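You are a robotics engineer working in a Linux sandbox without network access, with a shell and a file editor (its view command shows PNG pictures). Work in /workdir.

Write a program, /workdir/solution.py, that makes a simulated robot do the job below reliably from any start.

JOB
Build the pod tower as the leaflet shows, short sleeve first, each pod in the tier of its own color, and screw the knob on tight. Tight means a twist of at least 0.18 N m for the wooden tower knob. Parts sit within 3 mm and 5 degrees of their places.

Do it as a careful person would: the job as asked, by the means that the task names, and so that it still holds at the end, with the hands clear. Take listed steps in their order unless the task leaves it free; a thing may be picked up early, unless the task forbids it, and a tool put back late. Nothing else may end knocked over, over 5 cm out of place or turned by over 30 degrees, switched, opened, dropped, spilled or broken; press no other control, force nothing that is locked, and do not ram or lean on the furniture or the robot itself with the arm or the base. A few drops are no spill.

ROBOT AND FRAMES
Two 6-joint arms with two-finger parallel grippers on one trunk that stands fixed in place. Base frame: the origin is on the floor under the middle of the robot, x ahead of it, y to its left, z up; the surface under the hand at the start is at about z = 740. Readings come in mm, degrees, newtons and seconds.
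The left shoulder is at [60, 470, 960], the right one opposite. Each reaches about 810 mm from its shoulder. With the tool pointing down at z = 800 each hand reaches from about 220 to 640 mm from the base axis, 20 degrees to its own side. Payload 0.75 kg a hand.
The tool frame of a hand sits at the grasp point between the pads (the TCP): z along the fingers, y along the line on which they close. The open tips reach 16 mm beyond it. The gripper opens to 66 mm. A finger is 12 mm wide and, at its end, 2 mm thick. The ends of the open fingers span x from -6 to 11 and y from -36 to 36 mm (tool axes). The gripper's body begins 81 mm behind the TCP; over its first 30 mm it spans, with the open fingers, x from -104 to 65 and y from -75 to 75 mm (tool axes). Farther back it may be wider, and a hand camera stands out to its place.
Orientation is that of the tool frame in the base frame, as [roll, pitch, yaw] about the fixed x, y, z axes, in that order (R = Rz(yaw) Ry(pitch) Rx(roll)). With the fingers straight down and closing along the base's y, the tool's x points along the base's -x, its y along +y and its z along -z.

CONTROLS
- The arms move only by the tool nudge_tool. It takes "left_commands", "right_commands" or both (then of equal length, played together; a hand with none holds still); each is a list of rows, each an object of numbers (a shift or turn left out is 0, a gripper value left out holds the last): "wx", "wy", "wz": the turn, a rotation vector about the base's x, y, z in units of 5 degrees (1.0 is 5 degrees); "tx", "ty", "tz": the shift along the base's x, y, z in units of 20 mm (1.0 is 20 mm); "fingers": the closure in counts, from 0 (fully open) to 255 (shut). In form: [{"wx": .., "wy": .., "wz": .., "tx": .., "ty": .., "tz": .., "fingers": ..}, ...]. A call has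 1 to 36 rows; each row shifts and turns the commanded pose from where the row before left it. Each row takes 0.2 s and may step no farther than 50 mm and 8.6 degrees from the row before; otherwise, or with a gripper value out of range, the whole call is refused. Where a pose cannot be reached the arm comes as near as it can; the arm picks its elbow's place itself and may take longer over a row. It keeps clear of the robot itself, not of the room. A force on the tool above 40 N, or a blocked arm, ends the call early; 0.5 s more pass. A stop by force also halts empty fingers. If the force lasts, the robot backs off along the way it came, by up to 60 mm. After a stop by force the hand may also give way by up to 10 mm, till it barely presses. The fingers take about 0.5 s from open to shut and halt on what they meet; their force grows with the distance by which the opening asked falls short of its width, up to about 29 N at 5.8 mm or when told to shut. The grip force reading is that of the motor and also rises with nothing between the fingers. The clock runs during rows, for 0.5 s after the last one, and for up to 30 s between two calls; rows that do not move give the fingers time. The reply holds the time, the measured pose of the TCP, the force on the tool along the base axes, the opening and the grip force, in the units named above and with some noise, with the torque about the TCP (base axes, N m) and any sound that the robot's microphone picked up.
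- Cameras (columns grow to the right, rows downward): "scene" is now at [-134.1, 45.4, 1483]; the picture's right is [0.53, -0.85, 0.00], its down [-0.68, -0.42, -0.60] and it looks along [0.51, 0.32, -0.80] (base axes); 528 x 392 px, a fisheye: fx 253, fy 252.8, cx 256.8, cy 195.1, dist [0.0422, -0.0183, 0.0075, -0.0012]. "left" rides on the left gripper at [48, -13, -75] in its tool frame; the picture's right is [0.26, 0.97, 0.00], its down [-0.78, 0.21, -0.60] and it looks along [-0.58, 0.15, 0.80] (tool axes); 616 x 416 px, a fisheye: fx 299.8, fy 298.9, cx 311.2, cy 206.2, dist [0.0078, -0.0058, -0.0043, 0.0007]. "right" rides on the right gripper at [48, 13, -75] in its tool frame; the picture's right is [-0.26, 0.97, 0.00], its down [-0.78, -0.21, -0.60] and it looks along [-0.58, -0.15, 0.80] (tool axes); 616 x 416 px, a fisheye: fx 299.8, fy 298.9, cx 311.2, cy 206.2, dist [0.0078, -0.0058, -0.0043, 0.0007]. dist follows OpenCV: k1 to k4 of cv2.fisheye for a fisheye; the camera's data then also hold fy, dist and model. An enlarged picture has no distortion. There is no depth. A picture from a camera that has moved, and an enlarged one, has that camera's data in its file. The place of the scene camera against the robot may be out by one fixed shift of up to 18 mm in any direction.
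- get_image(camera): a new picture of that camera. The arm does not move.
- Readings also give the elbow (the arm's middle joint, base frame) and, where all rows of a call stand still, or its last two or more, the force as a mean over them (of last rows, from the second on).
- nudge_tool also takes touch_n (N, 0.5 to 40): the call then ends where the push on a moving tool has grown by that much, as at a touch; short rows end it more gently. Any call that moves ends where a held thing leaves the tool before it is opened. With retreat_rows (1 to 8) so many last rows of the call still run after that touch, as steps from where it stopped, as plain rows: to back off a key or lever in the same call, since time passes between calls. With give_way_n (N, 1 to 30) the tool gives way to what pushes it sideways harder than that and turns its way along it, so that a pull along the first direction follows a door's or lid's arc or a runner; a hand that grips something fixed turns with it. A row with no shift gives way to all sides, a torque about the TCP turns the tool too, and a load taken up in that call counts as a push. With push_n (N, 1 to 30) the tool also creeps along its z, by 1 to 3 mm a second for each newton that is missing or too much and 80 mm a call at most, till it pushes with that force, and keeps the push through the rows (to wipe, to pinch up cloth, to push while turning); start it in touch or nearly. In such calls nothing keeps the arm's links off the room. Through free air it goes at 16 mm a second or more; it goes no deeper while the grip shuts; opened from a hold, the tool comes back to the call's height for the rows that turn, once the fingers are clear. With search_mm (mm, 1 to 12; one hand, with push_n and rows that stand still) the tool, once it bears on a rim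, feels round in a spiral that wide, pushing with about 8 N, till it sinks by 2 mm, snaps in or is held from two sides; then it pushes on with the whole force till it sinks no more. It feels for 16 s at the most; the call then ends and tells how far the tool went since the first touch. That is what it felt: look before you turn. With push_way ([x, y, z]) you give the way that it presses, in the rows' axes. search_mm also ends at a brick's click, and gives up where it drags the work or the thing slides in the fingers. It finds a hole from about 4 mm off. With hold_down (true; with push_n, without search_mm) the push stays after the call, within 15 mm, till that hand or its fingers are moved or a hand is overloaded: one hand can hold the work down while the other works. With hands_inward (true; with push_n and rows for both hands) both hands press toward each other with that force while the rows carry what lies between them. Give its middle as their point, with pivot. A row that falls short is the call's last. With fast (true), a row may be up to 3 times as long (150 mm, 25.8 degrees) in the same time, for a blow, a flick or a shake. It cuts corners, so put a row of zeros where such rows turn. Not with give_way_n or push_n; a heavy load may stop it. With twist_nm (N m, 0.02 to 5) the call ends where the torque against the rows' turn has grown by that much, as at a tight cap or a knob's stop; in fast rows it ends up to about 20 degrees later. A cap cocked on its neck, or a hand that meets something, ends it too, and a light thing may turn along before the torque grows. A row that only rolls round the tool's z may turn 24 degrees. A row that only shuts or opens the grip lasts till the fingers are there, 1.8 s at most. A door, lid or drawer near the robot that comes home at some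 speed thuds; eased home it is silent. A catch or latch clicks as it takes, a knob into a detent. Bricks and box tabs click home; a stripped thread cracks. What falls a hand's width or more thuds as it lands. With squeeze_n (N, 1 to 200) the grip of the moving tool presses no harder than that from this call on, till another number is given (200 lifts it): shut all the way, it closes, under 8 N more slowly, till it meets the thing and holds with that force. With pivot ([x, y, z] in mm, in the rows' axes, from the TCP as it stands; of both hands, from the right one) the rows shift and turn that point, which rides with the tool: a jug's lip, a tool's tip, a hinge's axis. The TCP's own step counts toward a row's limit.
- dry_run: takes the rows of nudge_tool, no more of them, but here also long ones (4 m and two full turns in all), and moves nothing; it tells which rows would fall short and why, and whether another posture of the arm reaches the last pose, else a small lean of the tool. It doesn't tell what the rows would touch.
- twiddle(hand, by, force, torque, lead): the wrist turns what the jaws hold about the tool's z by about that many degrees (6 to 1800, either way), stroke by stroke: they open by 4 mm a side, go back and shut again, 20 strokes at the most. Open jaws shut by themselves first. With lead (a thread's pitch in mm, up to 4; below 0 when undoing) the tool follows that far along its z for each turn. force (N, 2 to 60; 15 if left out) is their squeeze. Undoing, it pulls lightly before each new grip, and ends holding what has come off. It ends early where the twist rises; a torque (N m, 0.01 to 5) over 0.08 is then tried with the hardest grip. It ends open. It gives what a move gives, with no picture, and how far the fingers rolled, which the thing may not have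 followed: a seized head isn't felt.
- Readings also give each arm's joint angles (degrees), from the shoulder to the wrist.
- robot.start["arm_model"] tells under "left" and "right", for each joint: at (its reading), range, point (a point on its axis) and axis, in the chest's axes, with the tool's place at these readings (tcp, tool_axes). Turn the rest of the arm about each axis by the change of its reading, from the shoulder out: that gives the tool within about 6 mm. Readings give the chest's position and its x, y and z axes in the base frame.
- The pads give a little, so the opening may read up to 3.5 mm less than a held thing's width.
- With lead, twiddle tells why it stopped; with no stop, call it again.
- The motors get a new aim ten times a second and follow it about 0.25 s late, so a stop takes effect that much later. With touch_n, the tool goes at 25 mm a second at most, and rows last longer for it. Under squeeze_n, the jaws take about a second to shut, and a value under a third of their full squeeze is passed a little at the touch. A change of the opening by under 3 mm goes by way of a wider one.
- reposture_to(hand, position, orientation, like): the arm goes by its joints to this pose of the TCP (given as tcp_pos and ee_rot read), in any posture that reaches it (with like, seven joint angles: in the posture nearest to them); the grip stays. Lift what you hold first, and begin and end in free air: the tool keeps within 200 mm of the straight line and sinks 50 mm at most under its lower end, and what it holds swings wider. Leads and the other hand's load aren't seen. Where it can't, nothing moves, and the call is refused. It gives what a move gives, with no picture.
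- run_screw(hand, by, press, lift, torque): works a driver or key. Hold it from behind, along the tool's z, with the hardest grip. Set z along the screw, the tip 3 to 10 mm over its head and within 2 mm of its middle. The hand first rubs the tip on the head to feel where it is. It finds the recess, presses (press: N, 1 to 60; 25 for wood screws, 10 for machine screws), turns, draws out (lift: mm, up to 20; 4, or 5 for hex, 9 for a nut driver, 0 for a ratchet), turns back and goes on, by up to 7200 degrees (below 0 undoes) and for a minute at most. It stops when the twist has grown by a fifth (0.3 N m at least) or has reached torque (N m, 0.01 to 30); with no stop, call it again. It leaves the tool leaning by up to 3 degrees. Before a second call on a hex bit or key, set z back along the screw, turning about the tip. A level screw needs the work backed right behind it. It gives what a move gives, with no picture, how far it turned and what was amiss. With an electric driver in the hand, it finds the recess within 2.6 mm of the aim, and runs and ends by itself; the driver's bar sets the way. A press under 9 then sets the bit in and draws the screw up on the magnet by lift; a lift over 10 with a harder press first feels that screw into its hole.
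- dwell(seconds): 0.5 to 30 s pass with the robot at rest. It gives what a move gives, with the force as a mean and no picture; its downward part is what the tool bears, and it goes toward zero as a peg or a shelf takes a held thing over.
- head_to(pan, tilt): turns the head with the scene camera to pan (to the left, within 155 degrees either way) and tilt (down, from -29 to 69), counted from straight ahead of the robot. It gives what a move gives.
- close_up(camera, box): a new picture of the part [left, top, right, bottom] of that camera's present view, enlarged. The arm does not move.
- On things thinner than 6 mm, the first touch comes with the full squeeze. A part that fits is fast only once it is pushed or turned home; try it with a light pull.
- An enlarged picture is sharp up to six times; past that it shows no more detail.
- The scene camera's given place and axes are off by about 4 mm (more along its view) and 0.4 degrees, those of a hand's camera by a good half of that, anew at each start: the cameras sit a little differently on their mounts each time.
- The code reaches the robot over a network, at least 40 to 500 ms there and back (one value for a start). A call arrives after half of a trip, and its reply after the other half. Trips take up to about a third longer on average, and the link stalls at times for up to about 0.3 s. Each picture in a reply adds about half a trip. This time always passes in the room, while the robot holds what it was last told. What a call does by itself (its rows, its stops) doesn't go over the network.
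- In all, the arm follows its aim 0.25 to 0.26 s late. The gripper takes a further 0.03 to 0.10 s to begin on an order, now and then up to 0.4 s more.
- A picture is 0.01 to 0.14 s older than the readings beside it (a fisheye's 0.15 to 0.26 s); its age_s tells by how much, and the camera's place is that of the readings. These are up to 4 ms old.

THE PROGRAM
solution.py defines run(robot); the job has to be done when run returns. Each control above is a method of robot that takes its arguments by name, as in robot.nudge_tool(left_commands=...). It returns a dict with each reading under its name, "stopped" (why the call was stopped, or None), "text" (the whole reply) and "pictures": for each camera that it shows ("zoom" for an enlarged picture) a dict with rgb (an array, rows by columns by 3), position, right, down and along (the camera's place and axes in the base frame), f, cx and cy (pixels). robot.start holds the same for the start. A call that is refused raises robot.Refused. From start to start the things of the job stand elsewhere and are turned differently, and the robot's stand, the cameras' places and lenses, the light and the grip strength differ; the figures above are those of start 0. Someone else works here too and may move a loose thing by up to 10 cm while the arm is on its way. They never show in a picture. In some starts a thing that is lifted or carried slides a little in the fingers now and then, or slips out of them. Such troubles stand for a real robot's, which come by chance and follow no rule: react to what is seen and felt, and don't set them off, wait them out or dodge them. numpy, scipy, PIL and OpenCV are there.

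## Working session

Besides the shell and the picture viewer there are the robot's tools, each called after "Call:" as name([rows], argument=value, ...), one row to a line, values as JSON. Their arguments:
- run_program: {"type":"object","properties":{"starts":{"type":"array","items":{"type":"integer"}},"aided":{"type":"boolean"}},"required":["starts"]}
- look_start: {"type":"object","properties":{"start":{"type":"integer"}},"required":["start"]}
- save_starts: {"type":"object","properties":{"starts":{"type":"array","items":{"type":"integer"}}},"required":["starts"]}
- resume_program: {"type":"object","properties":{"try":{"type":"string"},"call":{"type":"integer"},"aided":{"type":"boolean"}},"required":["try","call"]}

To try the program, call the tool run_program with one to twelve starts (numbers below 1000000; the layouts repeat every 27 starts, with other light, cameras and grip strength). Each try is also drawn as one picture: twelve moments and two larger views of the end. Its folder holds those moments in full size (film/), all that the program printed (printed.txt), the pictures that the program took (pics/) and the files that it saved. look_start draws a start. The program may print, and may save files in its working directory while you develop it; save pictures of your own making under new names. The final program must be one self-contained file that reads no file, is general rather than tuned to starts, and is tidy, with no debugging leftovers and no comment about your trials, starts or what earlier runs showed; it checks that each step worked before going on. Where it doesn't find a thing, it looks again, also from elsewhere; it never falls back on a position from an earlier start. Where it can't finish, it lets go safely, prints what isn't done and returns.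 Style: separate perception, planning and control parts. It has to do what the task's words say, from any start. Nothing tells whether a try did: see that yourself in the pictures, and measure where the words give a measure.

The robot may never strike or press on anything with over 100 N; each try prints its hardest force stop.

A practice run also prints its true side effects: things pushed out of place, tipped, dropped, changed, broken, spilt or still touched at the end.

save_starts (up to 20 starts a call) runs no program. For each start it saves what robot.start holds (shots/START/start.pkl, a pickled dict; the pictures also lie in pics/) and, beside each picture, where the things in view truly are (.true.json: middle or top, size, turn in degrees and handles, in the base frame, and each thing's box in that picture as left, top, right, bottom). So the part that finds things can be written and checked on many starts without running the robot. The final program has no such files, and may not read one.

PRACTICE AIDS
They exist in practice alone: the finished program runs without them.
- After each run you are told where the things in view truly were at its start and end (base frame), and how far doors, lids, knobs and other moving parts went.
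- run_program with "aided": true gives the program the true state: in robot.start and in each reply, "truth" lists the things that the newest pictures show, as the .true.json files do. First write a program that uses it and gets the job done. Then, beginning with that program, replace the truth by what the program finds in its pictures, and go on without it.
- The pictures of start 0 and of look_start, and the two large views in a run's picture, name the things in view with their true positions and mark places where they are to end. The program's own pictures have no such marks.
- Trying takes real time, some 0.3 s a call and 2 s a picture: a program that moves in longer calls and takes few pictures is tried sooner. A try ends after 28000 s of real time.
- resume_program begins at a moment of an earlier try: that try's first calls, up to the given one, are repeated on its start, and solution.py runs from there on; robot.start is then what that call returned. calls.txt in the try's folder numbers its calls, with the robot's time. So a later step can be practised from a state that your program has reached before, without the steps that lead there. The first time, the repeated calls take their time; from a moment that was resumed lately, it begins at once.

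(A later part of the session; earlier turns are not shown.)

```bash
cd /workdir && cat dev/src/40_calib.py dev/src/45_world.py
```

```text
# ======================================================================================
# Perception: learning the errors of the arms and cameras from the pods' lids
# ======================================================================================

POD_TOP = np.array([0, 0, SHAPES["red pod"].height])


class Calibration:
    """Adjusts both arm models, the scene camera and the pods' places until all sightings agree."""

    SCENE_SPREAD = np.array([11, 11, 11, 0.4, 0.4, 0.4])

    def __init__(self, scene, pods):
        self.scene, self.kinds = scene, [pod.kind for pod in pods]
        self.lids = np.array([pod.pose.to_world(POD_TOP) for pod in pods])
        self.sightings = []
        self.spread = np.r_[ArmModel.SPREAD, ArmModel.SPREAD, self.SCENE_SPREAD, np.full(2 * len(pods), 50.0)]
        self.values = np.zeros(len(self.spread))

    def unpack(self, values):
        """The arm models, the motion that corrects the scene camera, and the lids' places."""
        left, right, scene, lids = np.split(values, np.cumsum([len(ArmModel.SPREAD)] * 2 + [6]))
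        return ({"left": ArmModel("left", left), "right": ArmModel("right", right)},
                nudge(Pose(self.scene.pose.p), scene), self.lids + lids.reshape(-1, 2) @ np.eye(2, 3))

    def misses(self, values):
        """By how much each lid is seen away from where it should be, in units of the expected noise."""
        models, correction, lids = self.unpack(values)
        misses = [(self.scene.at(correction @ self.scene.pose).project(lids) - self.scene.project(self.lids)) / 0.4]
        for hand, q, camera, numbers, pixels in self.sightings:
            misses.append((camera.at(models[hand].tool(q) @ models[hand].mount).project(lids[numbers]) - pixels) / 0.6)
        return np.concatenate(misses)

    def add(self, hand, camera, pods):
        """Takes in the pods that a hand's camera has seen; tells whether they could be told apart."""
        models, _, lids = self.unpack(self.values)
        seen = np.array([pod.pose.to_world(POD_TOP) for pod in pods]).reshape(-1, 3)
        numbers, chosen = self._pair(seen, [pod.kind for pod in pods], lids)
        if len(numbers) < 3:
            return False
        self.sightings.append((hand, models[hand].readings(camera), camera, numbers, camera.project(seen[chosen])))
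        self.values = least_squares(self._residuals, self.values, x_scale=self.spread, max_nfev=12).x
        return True

    def _residuals(self, values):
        misses = self.misses(values)
        soft = 1 + (norm(misses)[:, None] / 3) ** 2
        return np.r_[(misses / soft ** 0.25).ravel(), values / self.spread]

    def _pair(self, seen, kinds, lids):
        """Matches the seen lids with the known ones, allowing for a common shift and turn."""
        alike = np.array([[a == b for b in kinds] for a in self.kinds]).reshape(len(lids), -1)
        best, pairs = -np.inf, ([], [])
        for (known, new), yaw in itertools.product(np.argwhere(alike), range(-9, 10, 3)):
            shift = norm(lids[known] - seen[new])
            distances = norm(lids[:, None] - ((seen - seen[new]) @ rz(yaw).T + lids[known])) + 1000 * ~alike
            rows, columns = linear_sum_assignment(np.minimum(distances, 30))
            worth = (30 - np.minimum(distances[rows, columns], 30)).sum() - 0.2 * shift
            if shift < 90 and worth > best:
                close = distances[rows, columns] < 30
                best, pairs = worth, (rows[close], columns[close])
        return pairs

# ======================================================================================
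# Perception: keeping track of what stands where
# ======================================================================================

BY_HAND = (4, 4, 2, 0.4, 0.4, 5)  # spread of a resting part's pose as a hand's camera sees it


@dataclass
class World:
    """What is known to stand on the table. The tower's first part is the foot."""

    table: np.ndarray
    clutter: np.ndarray
    tower: list
    loose: list

    @property
    def foot(self):
        return self.tower[0]

    @property
    def tip(self):
        return self.foot.pose.to_world([0, 0, POST_TOP])

    @property
    def parts(self):
        return self.tower + self.loose

    def without(self, part):
        return replace(self, tower=[p for p in self.tower if p is not part], loose=[p for p in self.loose if p is not part])

    def missing(self, held=()):
        """The kinds of the parts whose whereabouts aren't known."""
        return list((Counter(ALL_KINDS) - Counter(part.kind for part in [*self.parts, *held])).elements())

    def open_seats(self):
        """The kind of part that comes next, and its seats that are still empty."""
        for kind, bearer, seats in STEPS:
            base = next(part.pose for part in self.tower if part.kind == bearer)
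            taken = [part.pose.p for part in self.tower if part.kind == kind]
            empty = [base @ seat for seat in seats if all(norm((base @ seat).p - place) > 25 for place in taken)]
            if empty:
                return kind, empty
        return None, []

    def ahead(self, kind, foot_pose):
        """The world as it will be when that kind's turn has come, with the foot at that pose."""
        world = replace(self, tower=[self.foot.at(foot_pose)])
        while world.open_seats()[0] != kind:
            earlier, seats = world.open_seats()
            world.tower = world.tower + [Part(earlier, seat) for seat in seats]
            world.loose = [part for part in world.loose if part.kind != earlier]
        return world


def first_world(view, witnesses=()):
    """The world as a mosaic shows it before the work begins."""
    table = table_top(view)
    parts = find_parts(view, ALL_KINDS, distance_to(table) < 15, witnesses=witnesses)
    return World(table, clutter_heights(view, parts, table), *([part for part in parts if (part.kind == "foot") == is_foot]
                                                               for is_foot in (True, False)))


def search_table(view, world, held=(), spread=ON_TABLE):
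    """The world with those of its missing parts added that the view shows, upright or fallen."""
    for fallen in (False, True):
        found = find_parts(view.behind(world.parts), world.missing(held), distance_to(world.table) < 15, fallen, spread)
        found = [part for part in found if not any(overlap(part, other) for other in world.parts)]
        world = replace(world, tower=[p for p in found if p.kind == "foot"] or world.tower,
                        loose=world.loose + [p for p in found if p.kind != "foot"])
    return world


def track_tower(view, tower):
    """The tower where the view shows it, or None."""
    base = tower[0].pose
    for reach, step, angles in ((6, 2, [0]), (130, 5, range(-45, 46, 6))):
        motion = best_motion([view], tower, yaws_about(base.p, angles), flat_shifts(reach, step), 0.6 * step)
        finer, share = fit([view], [part.moved(motion) for part in tower], Pose(motion.to_world(base.p)), ON_TABLE)
        if share > GOOD_MATCH:
            return [part.moved(finer @ motion) for part in tower]
    return None


def track_loose(view, world):
    """The loose parts that are still in their places, or may be so out of sight."""
    loose = []
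    for part in world.loose:
        sight = view.behind(world.without(part).parts)
        seen, match = (part, 1.0) if sight.share_in_sight(part) < 0.4 else refit(sight, part)
        loose += [seen] * int(match > GOOD_MATCH)
    return loose


def seating(view, world, part):
    """A part of the tower where the view shows it, on its seat or over it, and how well it matches there."""
    sight = view.behind(world.without(part).parts)
    rises = np.arange(-1, max(world.tip[2] - part.pose.p[2], 1) + 2 if "pod" not in part.kind else 30, 1.0)
    motion = best_motion([sight], [part], [Pose()], rises[:, None] * UP, 1.0)
    return refit(sight, part.moved(motion), (0.7, 0.7, 1.5, 1, 1, 4))


def sight_part(view, part):
    """A resting part as a hand's camera sees it, and how well it matches there."""
    motion = best_motion([view], [part], [Pose()], flat_shifts(9, 1.5), 1.5)
    return refit(view, part.moved(motion), BY_HAND)


def sight_load(view, tool, load):
    """The held part in the tool's frame, which it may have slid or swung in, and how well it matches."""
    pads = tool @ Pose(PADS)
    swings = [nudge(pads, [0, 0, 0, 0, angle, 0]) for angle in (0, -6, 6, -13, 13, -21, 21, -30, 30)]
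    best = (load, 0.0)
    for turns, reach in ((swings[:1], 3), (swings, 12)):
        shifts = lattice(np.arange(-reach, reach + 1, 1.5), [0], np.arange(-reach, reach + 1, 1.5)) @ tool.R.T
        part = load.moved(tool)
        part = part.moved(best_motion([view], [part], turns, shifts, 1.0))
        motion, share = fit([view], [part], pads, (2, 0.7, 2, 1, 4, 1), (2.0, 1.2, 0.8, 0.6))
        if share > best[1] + 0.03:
            best = (part.moved(tool.inv() @ motion), share)
        if share > 0.8:
            break
    return best


def sight_tower(views, world):
    """The motion that takes the tower to where a hand's camera sees it, and how well it matches there."""
    coarse = best_motion(views, world.tower, [Pose()], flat_shifts(6, 1.5), 1.2)
    tower = [part.moved(coarse) for part in world.tower]
    tip = Pose(coarse.to_world(world.tip))
    motion, share = fit(views, tower, tip, (3, 3, 2, 0.5, 0.5, 1.5), (2.0, 1.5, 1.0))
    tower = [part.moved(motion) for part in tower]
    finer, _ = fit([view.behind(tower[1:]) for view in views], tower[:1], tip, (1, 1, 1, 0.3, 0.3, 1.5), (1.2, 0.8, 0.6))
    return finer @ motion @ coarse, share


class Eyes:
    """Takes the pictures."""

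    def __init__(self, robot):
        self.robot = robot
        self.lenses = {hand: Camera(robot.get_image(camera=hand)["pictures"][hand]) for hand in HANDS}
        self.correction = Pose()
        self.tiles = []

    def _enlarged(self, name, camera, middle, half):
        corner = np.clip(middle - half, 0, camera.size - 2 * half).astype(int).tolist()
        reply = self.robot.close_up(camera=name, box=corner + [c + 2 * half for c in corner])
        return Camera(reply["pictures"]["zoom"])

    def face_table(self):
        self.robot.head_to(pan=0, tilt=48)
        self.robot.dwell(seconds=0.5)
        self.tiles = [Camera(self.robot.get_image(camera="scene")["pictures"]["scene"])]

    def scene(self, anew=True):
        """The whole table as a mosaic of the scene camera's enlarged pictures."""
        whole = self.tiles[0]
        if anew:
            self.tiles[1:] = [self._enlarged("scene", whole, whole.project([480, y, TABLE]), 72) for y in (-430, 0, 430)]
        return View(mosaic([tile.at(self.correction @ tile.told) for tile in self.tiles]))

    def hand(self, arm, focus=None):
        """What a hand's camera sees, enlarged about the points of focus if there are any."""
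        if focus is None:
            camera = Camera(self.robot.get_image(camera=arm.hand)["pictures"][arm.hand])
        else:
            lens = self.lenses[arm.hand].at(arm.tool @ arm.model.mount)
            pixels = np.clip(lens.project(focus), 0, lens.size)
            half = int(np.clip(np.ptp(pixels, axis=0).max() / 2 + 30, 60, 150))
            camera = self._enlarged(arm.hand, lens, (pixels.min(0) + pixels.max(0)) / 2, half)
        return View(arm.model.locate(camera), [fingers_at(arm.tool, arm.opening)])
```

```bash
cd /workdir && cat dev/src/50_plan.py dev/src/55_site.py
```

```text
# ======================================================================================
# Planning: room, grips, routes and places
# ======================================================================================

JOINT_LOW = np.array([-170, -100, 28, -130, 15, -170])
JOINT_HIGH = np.array([170, 68, 150, 130, 120, 170])
JOINT_COMFORT = np.array([20, 20, 30, 40, 20, 20])
LIFT = 45.0  # how far a part is lifted straight up
HOVER = 14.0  # how far over the post's tip a part waits
STROKE = 160.0  # the tool rolls this far to either side when it screws


class Room:
    """Tells how near the gripper comes to the things on the table."""

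    def __init__(self, world):
        heights = world.clutter
        for part in world.parts:
            for solid in part.shape.solids:
                corners = part.pose.to_world(solid.corners)
                heights = np.maximum(heights, footprint(corners) * np.round(corners[:, 2].max() - TABLE))
        self.levels = np.unique(np.maximum(heights, 1))
        self.distances = np.stack([distance_to(heights >= level) for level in self.levels], -1)

    def gap(self, points):
        above = np.maximum(points[:, 2:] - TABLE - self.levels, 0)
        return np.sqrt((look_up(self.distances, points) ** 2 + above ** 2).min())

    def gaps(self, tool, opening):
        """The room round the fingers and round the gripper's body."""
        fingers = tool.to_world(FINGER_POINTS + np.sign(FINGER_POINTS) * [0, opening / 2, 0])
        body = tool.to_world(BODY_POINTS)
        return self.gap(fingers) * (fingers[:, 2].min() > TABLE + 1.5), min(self.gap(body), body[:, 2].min() - TABLE)

    def crowding(self, tools, opening):
        """The cost of passing through these poses; infinite where one of them doesn't fit."""
        worst = 0.0
        for tool in tools:
            fingers, body = self.gaps(tool, opening)
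            if fingers < 2 or body < 8:
                return np.inf
            worst = max(worst, 1.5 * max(0, 1 - fingers / 9) ** 2 + 2 * max(0, 1 - body / 30) ** 2)
        return worst

    def leeway(self, tool, opening, load=None):
        """The least room round the gripper and round a part that it holds."""
        room = min(*self.gaps(tool, opening), tool.p[2] - TABLE)
        if load is None:
            return room
        corners, middle = load.moved(tool).corners, load.moved(tool).middle
        points = np.concatenate([middle + share * (corners - middle) for share in np.linspace(1, 0, 6)])
        return min(room, self.gap(points), points[:, 2].min() - TABLE)


def posture_cost(q):
    """How awkward joint angles are; infinite out of reach or beyond their limits."""
    margin = np.minimum(q - JOINT_LOW, JOINT_HIGH - q)
    cost = (np.maximum(0, 1 - margin / JOINT_COMFORT) ** 2).sum(-1) + 0.3 * (q[..., 3] / 90) ** 2
    return np.where((margin >= 0).all(-1), cost, np.inf)


def cheapest(bounds, further_cost, limit=np.inf):
    """The index with the least sum of its bound and its further cost, and that sum."""
    best = None
    for index in np.argsort(bounds):
        if bounds[index] >= limit - 0.05:
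            break
        cost = bounds[index] + further_cost(index)
        if cost < limit:
            best, limit = index, cost
    return best, np.inf if best is None else limit


def grips_at(part, tilt):
    """Poses of the tool on the part, tilted so against its axis, with the jaws level and pointing down."""
    shape = part.shape
    axes = np.array([tool_axes(azimuth, tilt) for azimuth in range(0, 360, 90 if shape.square else 15)])
    tools = part.pose @ Pose([0, 0, shape.pinch] - axes @ PADS, axes)
    tips = tools.p[:, 2] + (tools.R[:, 2] @ lattice(FINGER[0, 1:3], [0], FINGER[0, :1]).T).min(1)
    floor = part.corners[:, 2].min() + 3 + shape.square * (TIER_PLATE + 1)
    tools = tools.shifted(np.maximum(floor - tips, 0)[:, None] * UP)
    return tools[(abs(tools.R[:, 2, 1]) < 0.13) & (tools.R[:, 2, 2] < -0.45)]


def backed_off(tool):
    """The pose from which the hand looks at a part and then moves in on it."""
    back = np.maximum(45, (TABLE + 72 - tool.p[..., 2]) / -tool.R[..., 2, 2])
    return tool.shifted(-back[..., None] * tool.R[..., 2])


def wide_open(shape):
    return min(shape.width + 18, FULL_OPENING)


def just_open(shape):
    return shape.width + 10


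@dataclass
class Seat:
    """A place for a part, the height over it from which it is lowered, and from how high it may slide home."""

    pose: Pose
    entry: float
    slide: float
    on: str


def tower_seats(world):
    """The seats of the leaflet's next step."""
    kind, poses = world.open_seats()
    if kind.endswith("pod"):
        return [Seat(pose, POD_BODY + 22, 18, "tier") for pose in poses]
    to_tip = world.tip[2] - poses[0].p[2]
    if kind == "knob":
        return [Seat(poses[0], to_tip + HOVER, 0, "thread")]
    return [Seat(poses[0], to_tip + HOVER, min(55, to_tip - 10), "post")]


@dataclass
class Placing:
    """How a held part is seated: its pose there, and the height over that at which it is let go."""

    cost: float
    hand: str
    seat: Seat
    goal: Pose
    release: float


@dataclass
class Transfer:
    """How a part is taken to a seat; the grip is the tool's pose in the part's frame."""

    cost: float
    part: Part
    grip: Pose
    placing: Placing


class Planner:
    """Chooses hands, grips and routes in a given world. With some whim, it leaves the beaten track."""

    def __init__(self, world, models, whim=0):
        self.world, self.models, self.room = world, models, Room(world)
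        self.whim, self.dice = min(0.4 * whim, 1.2), np.random.default_rng(whim)

    def given(self, world):
        return Planner(world, self.models)

    def strain(self, hand, tools):
        return posture_cost(self.models[hand].joints(tools))

    def approach_strain(self, hand, tools):
        return (self.strain(hand, tools) + self.strain(hand, backed_off(tools))) / 2

    def approach_crowding(self, part, tool):
        return self.room.crowding([tool.toward(backed_off(tool), s) for s in (0, 0.3, 0.6, 1)], wide_open(part.shape))

    def release_height(self, shape, tool, seat):
        """The lowest height over the seat at which the fingers can let go, and the cost of getting there."""
        best = (np.inf, None)
        for height in (0, 3, 6, 10, 14, 18, 25, 32, 40, 47, 54):
            if height <= seat.slide and height / 40 < best[0]:
                cost = self.room.crowding([tool.shifted(height * UP)], just_open(shape)) + height / 40
                best = min(best, (cost, height), key=lambda option: option[0])
        if best[1] is None:
            return best
        way = [tool.shifted(h * UP) for h in np.linspace(seat.entry, best[1], 4, endpoint=False)]
        return best[0] + 0.3 * self.room.crowding(way, shape.width), best[1]

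    def placing(self, hand, shape, grip, seats, limit=np.inf):
        """The best way to seat a part that is held with that grip, or None."""
        options = [(seat, seat.pose @ Pose(R=rz(spin)) @ flip) for seat in seats for flip in shape.flips()
                   for spin in range(0, 360, 90 if shape.square else 15)]
        tools = Pose.stack([goal for _, goal in options]) @ grip
        bounds = sum(self.strain(hand, tools.shifted(height * UP)) for height in (seats[0].slide / 2, seats[0].entry)) / 2
        bounds[(abs(tools.R[:, 2, 1]) > 0.3) | (tools.R[:, 2, 2] > -0.4)] = np.inf
        if seats[0].on == "thread":
            bounds += np.nan_to_num(abs(self.models[hand].joints(tools)[:, 5] - STROKE * SIDE[hand])) / 60
        releases = {}

        def further_cost(index):
            cost, releases[index] = self.release_height(shape, tools[index], options[index][0])
            return cost

        index, cost = cheapest(bounds + self.whim * self.dice.random(len(bounds)), further_cost, limit)
        return None if index is None else Placing(cost, hand, *options[index], releases[index])

    def transfer(self, parts, seats, enough=0.0):
        """The best way to take one of the parts to one of the seats, or the first good enough; else None."""
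        options = []
        for part, hand, tilt in itertools.product(parts, HANDS, [0] if seats[0].on == "thread" else range(-170, 181, 10)):
            for flip in part.shape.flips() if abs(tilt) <= 90 or not part.shape.two_way else []:
                tools = grips_at(part.at(part.pose @ flip), tilt)
                if len(tools.p):
                    bounds = self.approach_strain(hand, tools) + 0.3 * self.strain(hand, tools.shifted(LIFT * UP))
                    bounds += 1.5 * (tools.R[:, 2, 2] + 1) + 0.5 * (tilt < 0) + self.whim * self.dice.random(len(bounds))
                    options.append((bounds, hand, part, tools))
        best, limit = None, np.inf
        for bounds, hand, part, tools in sorted(options, key=lambda option: option[0].min()):
            index, cost = cheapest(bounds, lambda i: self.approach_crowding(part, tools[i]), limit)
            if index is not None:
                grip = part.pose.inv() @ tools[index]
                placing = self.placing(hand, part.shape, grip, seats, limit - cost)
                if placing:
                    limit = cost + placing.cost
                    best = Transfer(limit, part, grip, placing)
            if limit < enough:
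                break
        return best

    def peeks(self, hand, hover, load, lens):
        """A pose on either side of the hover from which the hand's camera sees the stud past its load."""
        foot, poses = self.world.foot, []
        stud = np.concatenate([ring(5, z, 6) for z in (0, -6, -12)]) + self.world.tip
        for side in (1, -1):
            options = []
            for x, y, z in lattice((0, -30), (35, 60, 90, 120), (0, -40)):
                tool = hover.shifted(hover.R @ [x, side * y, z] + 12 * UP)
                sight = Sight(lens.at(tool @ self.models[hand].mount), [fingers_at(tool, load.shape.width), load.moved(tool)])
                seen = sight.unhidden(stud, foot) & sight.camera.shows(sight.camera.project(stud), 30)
                options.append((self.strain(hand, tool) / 4 + norm([x, y, z]) / 100 + 4 * (1 - seen.mean()), tool))
            index, cost = cheapest(np.array([cost for cost, _ in options]), lambda i: 0 if self.room.leeway(
                options[i][1], load.shape.width, load) > 15 else np.inf, 3.5)
            poses += [] if index is None else [options[index][1]]
        return poses

    def route(self, hand, start, end, opening, load=None, margin=25):
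        """Joint angles to pass through, no higher up than it takes to keep clear of everything."""
        model = self.models[hand]
        ends = [model.tool(q) for q in (start, end)]
        at_ends = [self.room.leeway(tool, opening, load) for tool in ends]

        def shortfall(corners):
            worst = 0.0
            for a, b in zip(corners, corners[1:]):
                for share in np.linspace(0, 1, int(abs(b - a)[:5].max() / 2.5 + abs(b - a)[5] / 12) + 2)[1:]:
                    tool = model.tool(a + share * (b - a))
                    need = min(margin, *(room - 3 + 0.3 * norm(tool.p - e.p) for room, e in zip(at_ends, ends)))
                    worst = max(worst, need - self.room.leeway(tool, opening, load))
            return worst

        routes = []
        for level in TABLE + np.array([0, 110, 150, 190, 230, 270, 320]):
            corners = [start, raised(hand, start, level), raised(hand, end, level), end]
            routes.append((shortfall(corners), corners[1:]))
            if routes[-1][0] <= 0:
                break
        return min(routes, key=lambda option: option[0])[1]


def raised(hand, q, level):
    """The joint angles that lift the tool to a level, drawing it in as far as its reach demands."""
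    _, wrist, tool = arm_points(hand, q)
    rise, out = level - tool.p[2], (wrist - SHOULDER[hand]) * [1, 1, 0]
    if rise <= 0:
        return q
    reach = np.sqrt(max(585 ** 2 - (wrist[2] + rise - SHOULDER[hand][2]) ** 2, 0))
    higher = inverse(hand, tool.shifted(rise * UP - unit(out) * max(0, norm(out) - reach)))
    return higher if abs(higher - q)[3:].max() < 60 and higher[4] < JOINT_HIGH[4] else np.r_[higher[:3], q[3:]]


def survey_postures(planner, hand, lens, lids):
    """Postures, each unlike those before it, from which the hand's camera sees many of the lids."""
    model, options = planner.models[hand], []
    bearing = heading(lids.mean(0) - SHOULDER[hand])
    for swing, out, height, tilt, twist, roll in lattice((-25, 0, 25), (340, 450, 560), (120, 200, 290), (0, 20, 40),
                                                         (-35, 0, 35), (-130, -60, 0, 60, 130)):
        place = SHOULDER[hand] * [1, 1, 0] + out * rz(bearing + swing)[:, 0] + (TABLE + height) * UP
        tool = Pose(place, tool_axes(bearing + swing + twist, tilt, roll))
        camera = lens.at(tool @ model.mount)
        pixels = camera.project(lids)
        plain = (pixels[:, 1] < 0.55 * camera.size[1]) | (abs(pixels[:, 0] - camera.centre[0]) < 0.13 * camera.size[0])
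        seen = (camera.shows(pixels, 45) & plain & (norm(lids - camera.pose.p) < 480)).sum()
        if seen >= 3 and place[0] > 250:
            options.append((model.joints(tool), seen))
    postures, seen = (np.array(column) for column in zip(*options))
    scaled = postures / [15, 12, 18, 22, 18, 70]
    novelty = np.where(posture_cost(postures) < 0.6, 3.0, 0.0)
    while novelty.max() > 0:
        index = (novelty * np.sqrt(seen)).argmax()
        novelty[index] = 0
        if planner.room.leeway(model.tool(postures[index]), FULL_OPENING) > 50:
            novelty = np.minimum(np.where(novelty == 3.0, 9.0, novelty), np.nan_to_num(norm(scaled - scaled[index])))
            yield postures[index]

# ======================================================================================
# Planning: where the tower is built, and where parts are put aside
# ======================================================================================

UPRIGHT_REACH = 550.0  # how far from its shoulder a hand can screw the knob on
DRAG_LAG = 12.0  # how far the foot stays behind the hand's aim


@dataclass
class Site:
    """Where the foot is to stand, the parts in its way, and the hand and tool pose that drag it there."""

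    pose: Pose
    swept: np.ndarray
    blockers: list
    hand: str = None
    tool: Pose = None


def spans(points):
    """The level distances from the left and the right shoulder."""
    return np.stack([norm((points - SHOULDER[hand])[..., :2]) for hand in HANDS], -1)


def drag_grip(planner, shift):
    """The cost, hand and tool pose of the best grip on the post for dragging the foot by the shift."""
    foot = planner.world.foot
    options = [(hand, tool) for tilt in (34, 42, 50, 58) for tool in grips_at(foot, tilt) for hand in HANDS]
    bounds = np.array([sum(planner.approach_strain(hand, tool.shifted(share * shift)) for share in (0, 0.5, 1.1)) / 3
                       for hand, tool in options])
    index, cost = cheapest(bounds, lambda i: planner.approach_crowding(foot, options[i][1]))
    return (cost, None, None) if index is None else (cost, *options[index])


def choose_site(planner):
    """A site where one hand can screw the knob on and both can serve the tower, with the least to clear away."""
    world = planner.world
    foot, plate = world.foot, world.foot.pose.to_world(rounded_square(62.5, 4, 0, 16))
    places = np.r_[[foot.pose.p], lattice(range(280, 620, 15), range(-240, 241, 15), [TABLE])]
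    shifts, near, far = places - foot.pose.p, spans(places).min(1), spans(places).max(1)
    moving = norm(shifts) > 0
    bounds = norm(shifts) / 250 + 1.2 * moving + (np.maximum(near - 500, 0) / 55) ** 2 + (np.maximum(far - 625, 0) / 45) ** 2
    bounds[near > UPRIGHT_REACH - 20 * moving] = np.inf
    for knob in (part for part in world.loose if part.kind == "knob"):
        bounds += 0.8 * (spans(knob.middle)[spans(places).argmin(1)] > 570)
    inland, sites = distance_to(~world.table | (world.clutter > 0)), {}

    def further_cost(index):
        swept = np.r_[plate, plate + shifts[index]]
        sides = ConvexHull(swept[:, :2]).equations
        blockers = [part for part in world.loose
                    if moving[index] and (part.corners[:, :2] @ sides[:, :2].T + sides[:, 2]).max(1).min() < 22]
        sites[index] = Site(foot.pose.shifted(shifts[index]), footprint(swept), blockers)
        if not moving[index]:
            return 0.0
        if look_up(inland, plate + shifts[index]).min() < 30:
            return np.inf
        cost = sum(1 + 0.5 * part.shape.square for part in blockers)
        if bounds[index] + cost < best[0]:
            strain, sites[index].hand, sites[index].tool = drag_grip(planner, shifts[index])
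            cost += strain / 2
            best[0] = min(best[0], bounds[index] + cost)
        return cost

    best = [np.inf]
    return sites.get(cheapest(bounds, further_cost)[0])


def free_spots(world, part, site):
    """Seats on the open table for a part, the handiest first."""
    others = world.without(part)
    taken = np.any([~world.table, world.clutter > 0, site.swept, *(footprint(p.corners) for p in others.parts)], axis=0)
    spots = lattice(range(260, 700, 20), range(-600, 601, 20), [TABLE])
    elbow_room = np.minimum(look_up(distance_to(taken), spots), look_up(distance_to(site.swept), spots) - 20) - part.shape.radius
    near, main = spans(spots).min(1), spans(spots)[:, spans(site.pose.p).argmin()]
    behind = (spots[:, 0] > site.pose.p[0]) & (abs(spots[:, 1] - 1.3 * site.pose.p[1]) < 120)
    cost = (np.maximum(45 - elbow_room, 0) / 25) ** 2 + norm(spots - part.middle) / 700 + 1.5 * behind
    cost += (np.maximum(abs(near - 420) - 80, 0) / 70) ** 2 + np.maximum(main - 530, 0) / (20 if part.kind == "knob" else 500)
    cost[elbow_room < 14] = np.inf
    while np.isfinite(cost).any():
        spot = spots[cost.argmin()]
        cost[norm(spots - spot) < 50] = np.inf
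        yield spot


def table_seats(spot, rest):
    turns = range(0, 90, 15) if rest.lean < 5 else range(0, 360, 30)
    return [Seat(Pose(spot, rz(angle)) @ rest, LIFT, 6, "table") for angle in turns]


def ready(planner, part, site):
    """Whether the part can go straight from its place to the tower when its turn has come."""
    world = planner.world.ahead(part.kind, site.pose)
    return planner.given(world).transfer([part], tower_seats(world), enough=4) is not None


def plan_relay(planner, part, site):
    """A transfer that stands the part on a free spot from which it can go to the tower; or that lays it over."""
    world, rests = planner.world, part.shape.rests()
    inverted = part.pose.lean > 150 and not part.shape.two_way
    for spot in itertools.islice(free_spots(world, part, site), 16):
        plan = planner.transfer([part], table_seats(spot, next(r for r in rests if (5 < r.lean < 150) == inverted)), 1.0)
        if plan and (inverted or ready(planner.given(world.without(part)), part.at(plan.placing.goal), site)):
            return plan
    return None


def plan_setting_down(planner, hand, load, site):
    """A placing that puts a held part on a free spot: upright, or else as it hangs in the fingers."""
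    hanging = Pose(R=TOOL_DOWN @ load.pose.R)
    hanging = hanging.shifted(-load.at(hanging).middle * [1, 1, 0] - load.at(hanging).corners[:, 2].min() * UP)
    for rest in (Pose(), hanging):
        for spot in itertools.islice(free_spots(planner.world, load.at(Pose(site.pose.p)), site), 16):
            seats = [replace(seat, slide=6 if rest is not hanging else 25) for seat in table_seats(spot, rest)]
            placing = planner.placing(hand, load.shape, load.pose.inv(), seats)
            if placing:
                return placing
    return None
```

```bash
cd /workdir && cat dev/src/60_arm.py dev/src/70_build.py
```

```text
# ======================================================================================
# Control: moving the soft arms
# ======================================================================================

JOINT_PLAY = np.array([0.1, 0.5, 0.33, 0.07, 0.07, 0.0])  # lag of a moving joint behind its aim


class Arm:
    """Drives one arm along joint paths, making up for the lag that friction causes."""

    def __init__(self, robot, hand):
        self.robot, self.hand = robot, hand
        self.model = ArmModel(hand)
        self.slack = np.zeros(6)
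        self.load = None  # the held part, in the tool's frame
        self.note(robot.start)

    def note(self, reply):
        self.reply = reply
        axes = Rotation.from_euler("xyz", reply[self.hand + "_ee_rot"], degrees=True).as_matrix()
        told = np.delete(reply[self.hand + "_joint angles"], 2)
        solved = inverse(self.hand, Pose(reply[self.hand + "_tcp_pos"], axes))
        self.q = solved if abs(solved - told).max() < 1 else told
        self.opening = reply[self.hand + "_grip_width"]
        self.twist = reply[self.hand + "_ft_torque"][2]

    @property
    def tool(self):
        return self.model.tool(self.q)

    def sag(self, q):
        """How far the joints' aims lie above the readings under the arm's own weight."""
        elbow, wrist, tool = arm_points(self.hand, q)
        out = rz(-SIDE[self.hand] * q[0])[:, 0]
        hand = wrist + 0.4 * (tool.p - wrist)
        levers = np.array([wrist - SHOULDER[self.hand], hand - elbow]) @ out / 1000
        return np.array([0, -2.6 * levers[0], -1.5 * levers[1], 0, 0, 0])

    def rows_along(self, path):
        """Rows that take the readings through the path, and the joints' aims after them."""
        pose = forward(self.hand, self.q + self.sag(self.q) + self.slack)
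        before, slack, rows = self.q, np.clip(self.slack, -JOINT_PLAY, JOINT_PLAY), []
        aim = self.q + self.sag(self.q) + self.slack
        for q in path:
            moving = abs(q - before) > 0.04
            slack = np.where(moving, JOINT_PLAY * np.sign(q - before), slack)
            aim = q + self.sag(q) + slack
            ahead = forward(self.hand, aim)
            shift, spin = ahead.p - pose.p, turn_of(ahead.R @ pose.R.T)
            parts = int(max(norm(shift) / 48, norm(spin) / 8.2)) + 1
            values = np.r_[shift / 20, spin / 5] / parts
            rows += [dict(zip(("tx", "ty", "tz", "wx", "wy", "wz"), values.tolist())) for _ in range(parts)]
            before, pose = np.where(moving, q, before), ahead
        return rows, aim, slack

    def follow(self, path, rest=0, contact=False, **options):
        """Runs along a joint path; tells whether it got through without a stop."""
        rows, aim, slack = self.rows_along(path)
        rows += [{"tx": 0.0} for _ in range(rest)]
        before = self.q
        for first in range(0, len(rows), 36):
            self.note(self.robot.nudge_tool(**{self.hand + "_commands": rows[first:first + 36]}, **options))
            if self.reply["stopped"] or any("out of reach" in key for key in self.reply):
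                self.slack = np.zeros(6)
                return False
        self.slack = aim - self.q - self.sag(self.q)
        if not contact:
            dragged = (abs(self.q - before) > 0.12) & ((self.q - before) * slack > 0)
            self.slack = np.where(dragged, slack, np.clip(self.slack, -JOINT_PLAY, JOINT_PLAY))
        return True

    def swing(self, corners, speed=200.0):
        """Goes through a list of joint angles along straight lines in joint space."""
        path = []
        for a, b in zip([self.q, *corners], corners):
            places = np.array([forward(self.hand, q).p for q in np.linspace(a, b, 7)])
            seconds = max(norm(np.diff(places, axis=0)).sum() / speed, abs(b - a).max() / (0.18 * speed))
            path += [a + share * (b - a) for share in eased(seconds) if seconds > 0]
        return self.follow(path, rest=1)

    def line(self, goal, speed=80.0, **options):
        """Takes the tool along a straight line to a true pose."""
        start = self.tool
        seconds = max(norm(goal.p - start.p) / speed, norm(turn_of(goal.R @ start.R.T)) / (0.25 * speed))
        path = [self.model.joints(start.toward(goal, s)) for s in eased(seconds)]
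        return np.isfinite(path).all() and self.follow(path, **options)

    def step(self, goal, point=(0, 0, 0), **options):
        """One small correction that brings a point of the tool toward its place at the goal."""
        tool = self.tool
        spin = turn_of(goal.R @ tool.R.T)
        axes = turn(unit(spin) * max(0.0, norm(spin) - 0.4)) @ tool.R
        target = tool.to_world(point) + (goal.to_world(point) - tool.to_world(point)) * [0.8, 0.8, 1]
        return self.line(Pose(target - axes @ point, axes), 25.0, **options)

    def settle(self, goal, tolerance=0.7, point=(0, 0, 0), tries=8):
        """Corrects the pose until the readings put that point of the tool at the goal."""
        for attempt in range(tries + 1):
            miss = goal.to_world(point) - self.tool.to_world(point)
            if norm(miss[:2]) < tolerance and abs(miss[2]) < 1 + tolerance and norm(turn_of(goal.R @ self.tool.R.T)) < 1.2:
                return True
            if attempt < tries:
                self.step(goal, point)
        return False

    def lower(self, goal, allowance, speed=45.0):
        """Goes down to a pose where it may meet something; tells whether it got to within the allowance."""
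        return self.line(goal, speed, contact=True) and self.tool.p[2] - goal.p[2] < allowance

    def relax(self):
        """Stops pushing against whatever the hand touches."""
        self.follow([self.q])

    def fingers(self, opening, rows=1, **options):
        count = float(np.clip(255 * (1 - opening / FULL_OPENING), 0, 255))
        self.note(self.robot.nudge_tool(**{self.hand + "_commands": [{"fingers": count}] * rows}, **options))


def eased(seconds):
    """Shares of the way at the end of each row, for a soft start and stop."""
    count = max(1, int(np.ceil(seconds / 0.2)))
    if count < 3:
        return np.arange(1, count + 1) / count
    steps = np.r_[0.3, 0.7, np.ones(count - 1), 0.7, 0.3, 0.1]
    return np.cumsum(steps) / steps.sum()

# ======================================================================================
# Control: the steps of the job
# ======================================================================================

PARK = {hand: inverse(hand, Pose([280, 540 * SIDE[hand], 1080], TOOL_DOWN)) for hand in HANDS}
TIGHT = 0.3  # N m at the wrist, beyond its own friction


class Setback(Exception):
    """A step didn't work; the robot may look and try again."""


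class Stuck(Exception):
    """The job can't be finished."""


class Builder:
    def __init__(self, robot):
        self.arms = {hand: Arm(robot, hand) for hand in HANDS}
        self.eyes = Eyes(robot)
        self.world = self.planner = None
        self.margin = 50.0
        self.setbacks = 0
        self.unchecked = None
        self.tight = False

    def believe(self, world):
        self.world = world
        self.planner = Planner(world, {hand: arm.model for hand, arm in self.arms.items()}, self.setbacks)

    @property
    def loads(self):
        return [arm.load for arm in self.arms.values() if arm.load]

    # ---- Moving -----------------------------------------------------------------------

    def require(self, arm, worked, what):
        """Raises a setback if a move didn't work or the hand has lost its load."""
        if arm.load and arm.opening < arm.load.shape.width - 7:
            kind, arm.load = arm.load.kind, None
            raise Setback(f"the {kind} slipped out of the fingers")
        if not worked:
            raise Setback(f"could not {what}")

    def travel(self, arm, q):
        self.require(arm, np.isfinite(q).all(), "reach the next pose")
        corners = self.planner.route(arm.hand, arm.q, q, arm.opening, arm.load, self.margin)
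        self.require(arm, arm.swing(corners), "move freely")

    def park(self):
        for arm in self.arms.values():
            for _ in range(3):
                if abs(arm.q - PARK[arm.hand]).max() > 5:
                    with suppress(Setback):
                        self.travel(arm, PARK[arm.hand])

    # ---- Looking ----------------------------------------------------------------------

    def set_up(self):
        """Clears the view, finds the parts and learns the arms' errors."""
        for hand, arm in self.arms.items():
            arm.swing([raised(hand, arm.q, 1080), PARK[hand]])
        self.eyes.face_table()
        scene = self.eyes.scene()
        self.believe(first_world(scene))
        pods = [part for part in self.world.loose if part.kind.endswith("pod")]
        if len(pods) < 4:
            raise Stuck("too few pods are in view")
        calibration = Calibration(scene.camera, pods)
        views = [view for arm in self.arms.values() for view in self.calibrate(arm, calibration, pods)]
        self.eyes.correction, self.margin = calibration.unpack(calibration.values)[1], 25.0
        witnesses = [View(arm.model.locate(view.camera)) for arm, view in views]
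        self.believe(first_world(self.eyes.scene(), witnesses))

    def calibrate(self, arm, calibration, pods):
        """Looks at the pods from varied postures; gives the views that were of use."""
        region = distance_to(np.any([footprint(pod.corners) for pod in pods], axis=0)) < 70
        postures = survey_postures(self.planner, arm.hand, self.eyes.lenses[arm.hand], calibration.lids)
        views = []
        for q in itertools.islice(postures, 14):
            with suppress(Setback):
                self.travel(arm, q)
                view = self.eyes.hand(arm)
                seen = find_parts(view, [pod.kind for pod in pods], region, spread=(8, 8, 8, 2, 2, 5))
                views += [(arm, view)] * calibration.add(arm.hand, view.camera, seen)
                for hand, model in calibration.unpack(calibration.values)[0].items():
                    self.arms[hand].model = model
            if len(views) == 7:
                break
        self.believe(self.world)
        self.park()
        if len(views) < 4:
            raise Stuck(f"the {arm.hand} hand's camera doesn't find the pods")
        return views

    def survey(self):
        """Clears the view and brings the world up to date, checking the part that was seated last."""
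        self.park()
        view, world, newest = self.eyes.scene(), self.world, self.unchecked
        if world.tower:
            tower = track_tower(view.behind(world.loose), world.without(newest).tower)
            if tower is None:
                raise Stuck("the tower is not to be seen")
            motion = tower[0].pose @ world.foot.pose.inv()
            world = replace(world, tower=tower)
        world = replace(world, loose=track_loose(view, replace(world, tower=self.world.tower)))
        if newest:
            self.unchecked, newest = None, newest.moved(motion)
            seen, match = seating(view, world, newest)
            if match > GOOD_MATCH and (norm(seen.pose.p - newest.pose.p) < 3 or seen.kind == "knob"):
                world = replace(world, tower=world.tower + [seen])
                self.setbacks = 0
            else:
                print(f"The {newest.kind} is not on its seat.")
        world = search_table(view, world, self.loads)
        self.believe(replace(world, clutter=clutter_heights(view, world.parts, world.table)))

    def seek(self, kind):
        """Looks with the hands' cameras into what the scene camera can't see, until a part of the kind is found."""
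        view, points = self.eyes.scene(anew=False), level_points(10 * CELL)
        hidden = sample(view.covered_by(self.world.parts).astype(np.float32), view.camera.project(points)) > 0.5
        points = points[hidden & self.world.table[::10, ::10]]
        for arm in self.arms.values():
            for q in itertools.islice(survey_postures(self.planner, arm.hand, self.eyes.lenses[arm.hand], points), 5):
                self.travel(arm, q)
                self.believe(search_table(self.eyes.hand(arm), self.world, self.loads, BY_HAND))
                if self.world.missing(self.loads).count(kind) < ALL_KINDS.count(kind) - sum(p.kind == kind for p in self.world.tower[1:]):
                    return
            self.park()
        raise Setback(f"could not find the {kind}")

    def check_load(self, arm):
        """Measures how the part lies in the fingers; gives the view."""
        close = arm.load.shape.radius < 20
        view = self.eyes.hand(arm, arm.load.moved(arm.tool).corners if close else None)
        load, match = sight_load(view, arm.tool, arm.load)
        self.require(arm, match > 0.4, f"make out the {load.kind} in the fingers")
        arm.load = load
        return view

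    # ---- Handling ---------------------------------------------------------------------

    def close_on(self, arm, part, grip):
        """Looks at a part from close by, moves in and grips it; gives the part as it was seen."""
        arm.fingers(wide_open(part.shape))
        self.travel(arm, arm.model.joints(backed_off(part.pose @ grip)))
        seen, match = sight_part(self.eyes.hand(arm).behind(self.world.without(part).parts), part)
        if match < GOOD_MATCH - 0.1:
            if part in self.world.loose:
                self.believe(self.world.without(part))
            raise Setback(f"the {part.kind} is no longer where it was")
        tool = seen.pose @ grip
        reached = arm.line(tool.toward(backed_off(tool), 0.12), 60) and arm.settle(tool, 1.2, PADS)
        if reached:
            arm.fingers(0)
        if not reached or not -7 < arm.opening - part.shape.width < 2:
            self.let_go(arm, part.shape, backed_off(arm.tool))
            raise Setback(f"could not grip the {part.kind}")
        return seen

    def let_go(self, arm, shape, retreat):
        arm.relax()
        arm.fingers(just_open(shape))
        arm.load = None
        arm.line(retreat)

    def pick(self, plan):
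        arm = self.arms[plan.placing.hand]
        seen = self.close_on(arm, plan.part, plan.grip)
        self.believe(self.world.without(plan.part))
        arm.load = seen.moved(arm.tool.inv())
        arm.load.pose.p[1] -= arm.load.middle[1]
        self.require(arm, arm.line(arm.tool.shifted(LIFT * UP)), f"lift the {seen.kind}")

    def place(self, placing):
        """Takes the held part to its seat and leaves it there."""
        arm, seat, goal = self.arms[placing.hand], placing.seat, placing.goal
        kind, shape = arm.load.kind, arm.load.shape

        def tool_at(height):
            return goal.shifted(height * UP) @ arm.load.pose.inv()

        views = []
        if seat.on in ("post", "thread"):
            focus = np.r_[ring(45, 0), ring(45, -70)] + self.world.tip
            for peek in self.planner.peeks(arm.hand, tool_at(seat.entry), arm.load, self.eyes.lenses[arm.hand]):
                self.travel(arm, arm.model.joints(peek))
                views.append(self.eyes.hand(arm, focus).behind([arm.load.moved(arm.tool), *self.world.loose]))
        self.travel(arm, arm.model.joints(tool_at(seat.entry)))
        view = self.check_load(arm)
        if seat.on != "table":
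            views = views or [view.behind([arm.load.moved(arm.tool), *self.world.loose])]
            motion, match = sight_tower(views, self.world)
            self.require(arm, match > 0.4, "find the tower where it was")
            goal = goal if seat.on == "tier" else motion @ goal
        self.require(arm, np.isfinite(self.planner.room.crowding([tool_at(seat.entry)], shape.width)) and all(
            np.isfinite(self.planner.strain(arm.hand, tool_at(h))) or np.isfinite(arm.model.joints(tool_at(h))).all()
            for h in (placing.release, seat.entry)), f"seat the {kind} as it now lies in the fingers")
        if seat.on in ("post", "thread"):
            self.thread(arm, tool_at, seat)
        else:
            self.require(arm, arm.settle(tool_at(seat.entry - 12), 1.5, arm.load.middle), f"line up the {kind}")
        if seat.on == "thread":
            self.turn_knob(arm, goal.p)
        else:
            low = tool_at(placing.release - (seat.on == "table"))
            if not arm.lower(low, 9 if seat.on == "post" else 5):
                arm.line(tool_at(seat.entry), 50, contact=True)
                self.require(arm, False, f"lower the {kind} onto its seat")
            self.require(arm, True, "")
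            self.let_go(arm, shape, arm.tool.shifted((seat.entry - placing.release) * UP))
        part = Part(kind, seat.pose)
        if seat.on == "table":
            self.believe(replace(self.world, loose=self.world.loose + [part]))
        else:
            self.unchecked = part
            self.believe(replace(self.world, tower=self.world.tower + [part]))

    def thread(self, arm, tool_at, seat):
        """Slips the held part's hole over the stud."""
        kind, tip = arm.load.kind, seat.entry - HOVER
        hole = lower_end(arm.load, arm.tool)
        for height in (tip + 9, tip + 5):
            arm.step(tool_at(height), hole)
        self.require(arm, arm.settle(tool_at(tip + 3.5), 0.6, hole), f"line up the {kind}")
        depth = 5 if kind == "knob" else 9
        entered = arm.lower(tool_at(tip - depth), 5, 25)
        self.require(arm, True, "")
        if entered:
            before = arm.load
            self.check_load(arm)
            entered = norm(lower_end(arm.load, arm.tool) - lower_end(before, arm.tool)) < 3
        if not entered:
            arm.line(arm.tool.shifted((HOVER + depth) * UP), 40)
            raise Setback(f"the {kind} did not go over the stud")

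    def drag(self, site):
        """Slides the foot to the site by its post."""
        arm, foot = self.arms[site.hand], self.world.foot
        self.close_on(arm, foot, foot.pose.inv() @ site.tool)
        start, shift = arm.tool, site.pose.p - foot.pose.p
        arm.line(start.shifted(shift + DRAG_LAG * unit(shift) + UP), 40, contact=True)
        moved = (arm.tool.p - start.p) * [1, 1, 0]
        arm.relax()
        arm.fingers(wide_open(foot.shape))
        arm.line(backed_off(arm.tool))
        self.believe(replace(self.world, tower=[part.moved(Pose(moved)) for part in self.world.tower]))

    # ---- The knob ---------------------------------------------------------------------

    def stroke(self, arm, axis):
        """Turns the gripped knob as far as the wrist goes; tells whether it turned freely all the way."""
        start, angle = arm.tool, STROKE + arm.q[5] * SIDE[arm.hand]
        shares = np.linspace(0, 1, int(angle / 8) + 2)[1:]
        path = [arm.model.joints(nudge(Pose(axis), [0, 0, -3 - s, 0, 0, -angle * s]) @ start) for s in shares]
        return arm.follow(path, contact=True, twist_nm=0.2)

    def tighten(self, arm, friction):
        """Leans on the knob by degrees; tells whether the twist has grown to tight."""
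        for lead in (3, 4, 5, 5.5, 6, 6, 6.5, 6.5, 7, 7, 7, 7):
            if arm.q[5] * SIDE[arm.hand] < -STROKE - 5:
                break
            arm.follow([arm.q - [0, 0, 0, 0, 0, lead * SIDE[arm.hand]]], rest=2, contact=True)
            if arm.twist > TIGHT + friction:
                arm.follow([], rest=2, contact=True)
                if arm.twist > TIGHT + friction - 0.04:
                    return True
        return False

    def turn_knob(self, arm, axis):
        """Screws the gripped knob down, stroke by stroke, until it is tight; ends over it with open fingers."""
        shape, frictions = SHAPES["knob"], [0.04]
        knob = arm.load.moved(arm.tool) if arm.load else self.world.tower[-1]
        for _ in range(16):
            if self.stroke(arm, axis):
                frictions.append(arm.twist)
            else:
                self.tight = self.tighten(arm, np.clip(np.median(frictions), 0, 0.1))
            if self.tight:
                break
            arm.relax()
            arm.fingers(just_open(shape) + 3)
            arm.load = None
            arm.swing([np.r_[arm.q[:5], STROKE * SIDE[arm.hand]]], 400)
            knob = knob.at(Pose([*axis[:2], min(knob.pose.p[2] - 1, self.world.tip[2] - 7)]))
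            knob, match = sight_part(self.eyes.hand(arm), knob)
            if match < GOOD_MATCH - 0.1:
                break
            axis = knob.pose.p
            grip = Pose(axis + (shape.pinch + PADS[2]) * UP, tool_axes(arm.tool.yaw + 180, 0))
            arm.settle(grip, 0.7)
            arm.fingers(0)
        self.let_go(arm, shape, arm.tool.shifted(40 * UP))

    # ---- The whole job ----------------------------------------------------------------

    def here(self):
        return Site(self.world.foot.pose, footprint(self.world.foot.corners), [])

    def move(self, plan, what):
        if plan is None:
            raise Setback(f"found no way to {what}")
        self.pick(plan)
        self.place(plan.placing)

    def next_step(self):
        """Does the one thing that is needed next."""
        world, planner = self.world, self.planner
        if not world.tower:
            return self.seek("foot")
        kind, _ = world.open_seats()
        for arm in self.arms.values():
            if arm.load:
                placing = None
                if arm.load.kind == kind and self.setbacks % 3 and self.site_ready:
                    placing = planner.placing(arm.hand, arm.load.shape, arm.load.pose.inv(), tower_seats(world))
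                placing = placing or plan_setting_down(planner, arm.hand, arm.load, self.site or self.here())
                if placing is None:
                    raise Stuck(f"found no place to put the {arm.load.kind} down")
                return self.place(placing)
        if not self.site_ready:
            self.site = site = choose_site(planner)
            if site is None:
                raise Stuck("found no site within reach for the tower")
            if site.blockers:
                return self.move(plan_relay(planner, site.blockers[0], site), f"clear the {site.blockers[0].kind} away")
            if site.hand:
                return self.drag(site)
            for part in world.loose:
                if not ready(planner, part, site):
                    plan = plan_relay(planner, part, site)
                    if plan:
                        return self.move(plan, "")
            self.site_ready, self.site = True, None
        parts = [part for part in world.loose if part.kind == kind]
        if not parts:
            return self.seek(kind)
        plan = planner.transfer(parts, tower_seats(world))
        return self.move(plan or plan_relay(planner, parts[self.setbacks % len(parts)], self.here()), f"move the {kind}")

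    def build(self):
        self.site_ready, self.site = False, None
        self.set_up()
        for _ in range(60):
            if self.world.tower and self.world.open_seats()[0] is None:
                return
            try:
                self.next_step()
            except Setback as setback:
                print(f"Setback: {setback}.")
                self.setbacks += 1
                if self.setbacks > 7:
                    raise Stuck(str(setback)) from setback
            self.survey()
        raise Stuck("too many steps were needed")


def lower_end(load, tool):
    """The middle of a held part's lower face, in the tool's frame."""
    ends = load.pose.to_world([[0, 0, 0], [0, 0, load.shape.height]])
    return ends[tool.to_world(ends)[:, 2].argmin()]


def run(robot):
    builder = Builder(robot)
    try:
        builder.build()
        print("The tower is built and the knob is tight." if builder.tight else "The knob is not tight.")
    except Stuck as reason:
        print(f"Not done: {reason}.")
```

```bash
cd /workdir && cat dev/lib.py dev/v2.py | head -120; cat dev/v8.py; ls runs/021_start10 runs/021_start10/pics | head -30; cat start0/pics/000_scene.true.json 2>/dev/null | head -40; ls shots | head -50
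```

```text
import glob,pickle,sys,time
for f in sorted(glob.glob('/workdir/dev/src/*.py')): exec(compile(open(f).read(),f,'exec'))
np.set_printoptions(precision=2,suppress=True,linewidth=200)
exec(open('/workdir/dev/lib.py').read()); exec(open('/workdir/dev/cal22.py').read())
NM={'pod tower foot':'foot','short spacer sleeve':'short sleeve','long spacer sleeve':'long sleeve','red tower tier':'red tier','green tower tier':'green tier','dark roast pod':'red pod','decaf pod':'green pod','brass ferrule':'ferrule','wooden tower knob':'knob'}
def truth_parts(tr): return [(NM[t['name']],Pose([*t['centre'][:2],t['foot_top_z'][0]],rz(t['yaw']))) for t in tr if t['name'] in NM]
def draw(im,cam,shape,pose,col=(255,255,0),k=1):
    P,T=shape.edges(pose.to_local(cam.pose.p)); W=pose.to_world(P); ok=cam.pose.to_local(W)[:,2]>10
    for u in cam.project(W[ok]): cv2.circle(im,tuple((np.clip((u+0.5)*k-0.5,-1e4,1e4)*16).astype(int).tolist()),16,col,-1,cv2.LINE_AA,4)
def load6():
    s,l=pickle.load(open('/workdir/runs/006_start22/log.pkl','rb')); m=ArmModel('left',CAL['left'])
    return [(m.locate(Camera(r['pictures']['zoom'])),truth_parts(r['truth'])) for n,kw,r,c in l if n=='zoom'],truth_parts(s['truth'])
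if __name__=='__main__':
    L,parts=load6()
    for i,(cam,_) in enumerate(L):
        im=cam.rgb.copy()
        for k,p in parts: draw(im,cam,SHAPES[k],p)
        cv2.imwrite(f'/tmp/o{i}.png',im[...,::-1])
# offline planning rehearsal on saved surveys
exec(open('/workdir/dev/v2.py').read().split("if __name__")[0])
models={h:ArmModel(h) for h in HANDS}
def desc(p): 
    t=p.part.pose@p.grip; return '%s%s t%d c%.1f r%d'%(''.join(w[0] for w in p.part.kind.split()),p.placing.hand[0].upper(),180-t.lean+.5,p.cost,p.placing.release)
for s in map(int,sys.argv[1:]):
    out=pickle.load(open(glob.glob(f'/workdir/runs/02[01]_start{s}/survey.pkl')[0],'rb')); t0=time.time()
    v=View(mosaic([Camera(p) for p,t in out])); w=first_world(v); txt=[]
    def apply(w,p):
        w=w.without(p.part); q=Part(p.part.kind,p.placing.seat.pose)
        return replace(w,loose=w.loose+[q]) if p.placing.seat.on=='table' else replace(w,tower=w.tower+[q])
    print(s,'foot',w.foot.pose.p[:2].round(),'missing',w.missing())
    for i in range(12):
        pl=Planner(w,models); site=choose_site(pl)
        if site is None: txt.append('NO SITE'); break
        if site.blockers:
            p=plan_relay(pl,site.blockers[0],site)
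            if p is None: txt.append('NO RELAY '+site.blockers[0].kind); break
            txt.append('clear '+desc(p)); w=apply(w,p)
        elif site.hand: txt.append('drag %s t%d to %s %s'%(site.hand,180-site.tool.lean+.5,site.pose.p[:2],spans(site.pose.p).round())); w=replace(w,tower=[w.foot.at(site.pose)])
        else:
            bad=[p for p in w.loose if not ready(pl,p,site)]
            if not bad: break
            p=plan_relay(pl,bad[0],site)
            if p is None: txt.append('NO RELAY2 '+bad[0].kind); break
            txt.append('early '+desc(p)); w=apply(w,p)
    print('   ',' | '.join(txt),'%.0fs'%(time.time()-t0)); txt=[]
    for i in range(22):
        kind,_=w.open_seats()
        if kind is None: break
        pl=Planner(w,models); parts=[p for p in w.loose if p.kind==kind]
        if not parts: txt.append('MISSING'); break
        p=pl.transfer(parts,tower_seats(w)) or plan_relay(pl,parts[0],Site(w.foot.pose,footprint(w.foot.corners),[]))
        if p is None: txt.append('FAIL '+kind); break
        txt.append(('relay ' if p.placing.seat.on=='table' else '')+desc(p)); w=apply(w,p)
    print('   ',' | '.join(txt),'%.0fs'%(time.time()-t0))
runs/021_start10:
cal.pkl
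calls.txt
film
film.png
pics
printed.txt
solution.py
survey.pkl

runs/021_start10/pics:
000_left.json
000_left.png
000_right.json
000_right.png
000_scene.json
000_scene.png
005_scene.json
005_scene.png
006_zoom.json
006_zoom.png
007_zoom.json
007_zoom.png
008_zoom.json
008_zoom.png
009_zoom.json
009_zoom.png
013_left.json
013_left.png
017_left.json
0
1
10
11
12
13
14
15
16
17
18
19
2
20
21
22
23
24
25
26
27
28
29
3
30
31
32
33
34
35
36
37
38
39
4
5
6
7
8
9
```

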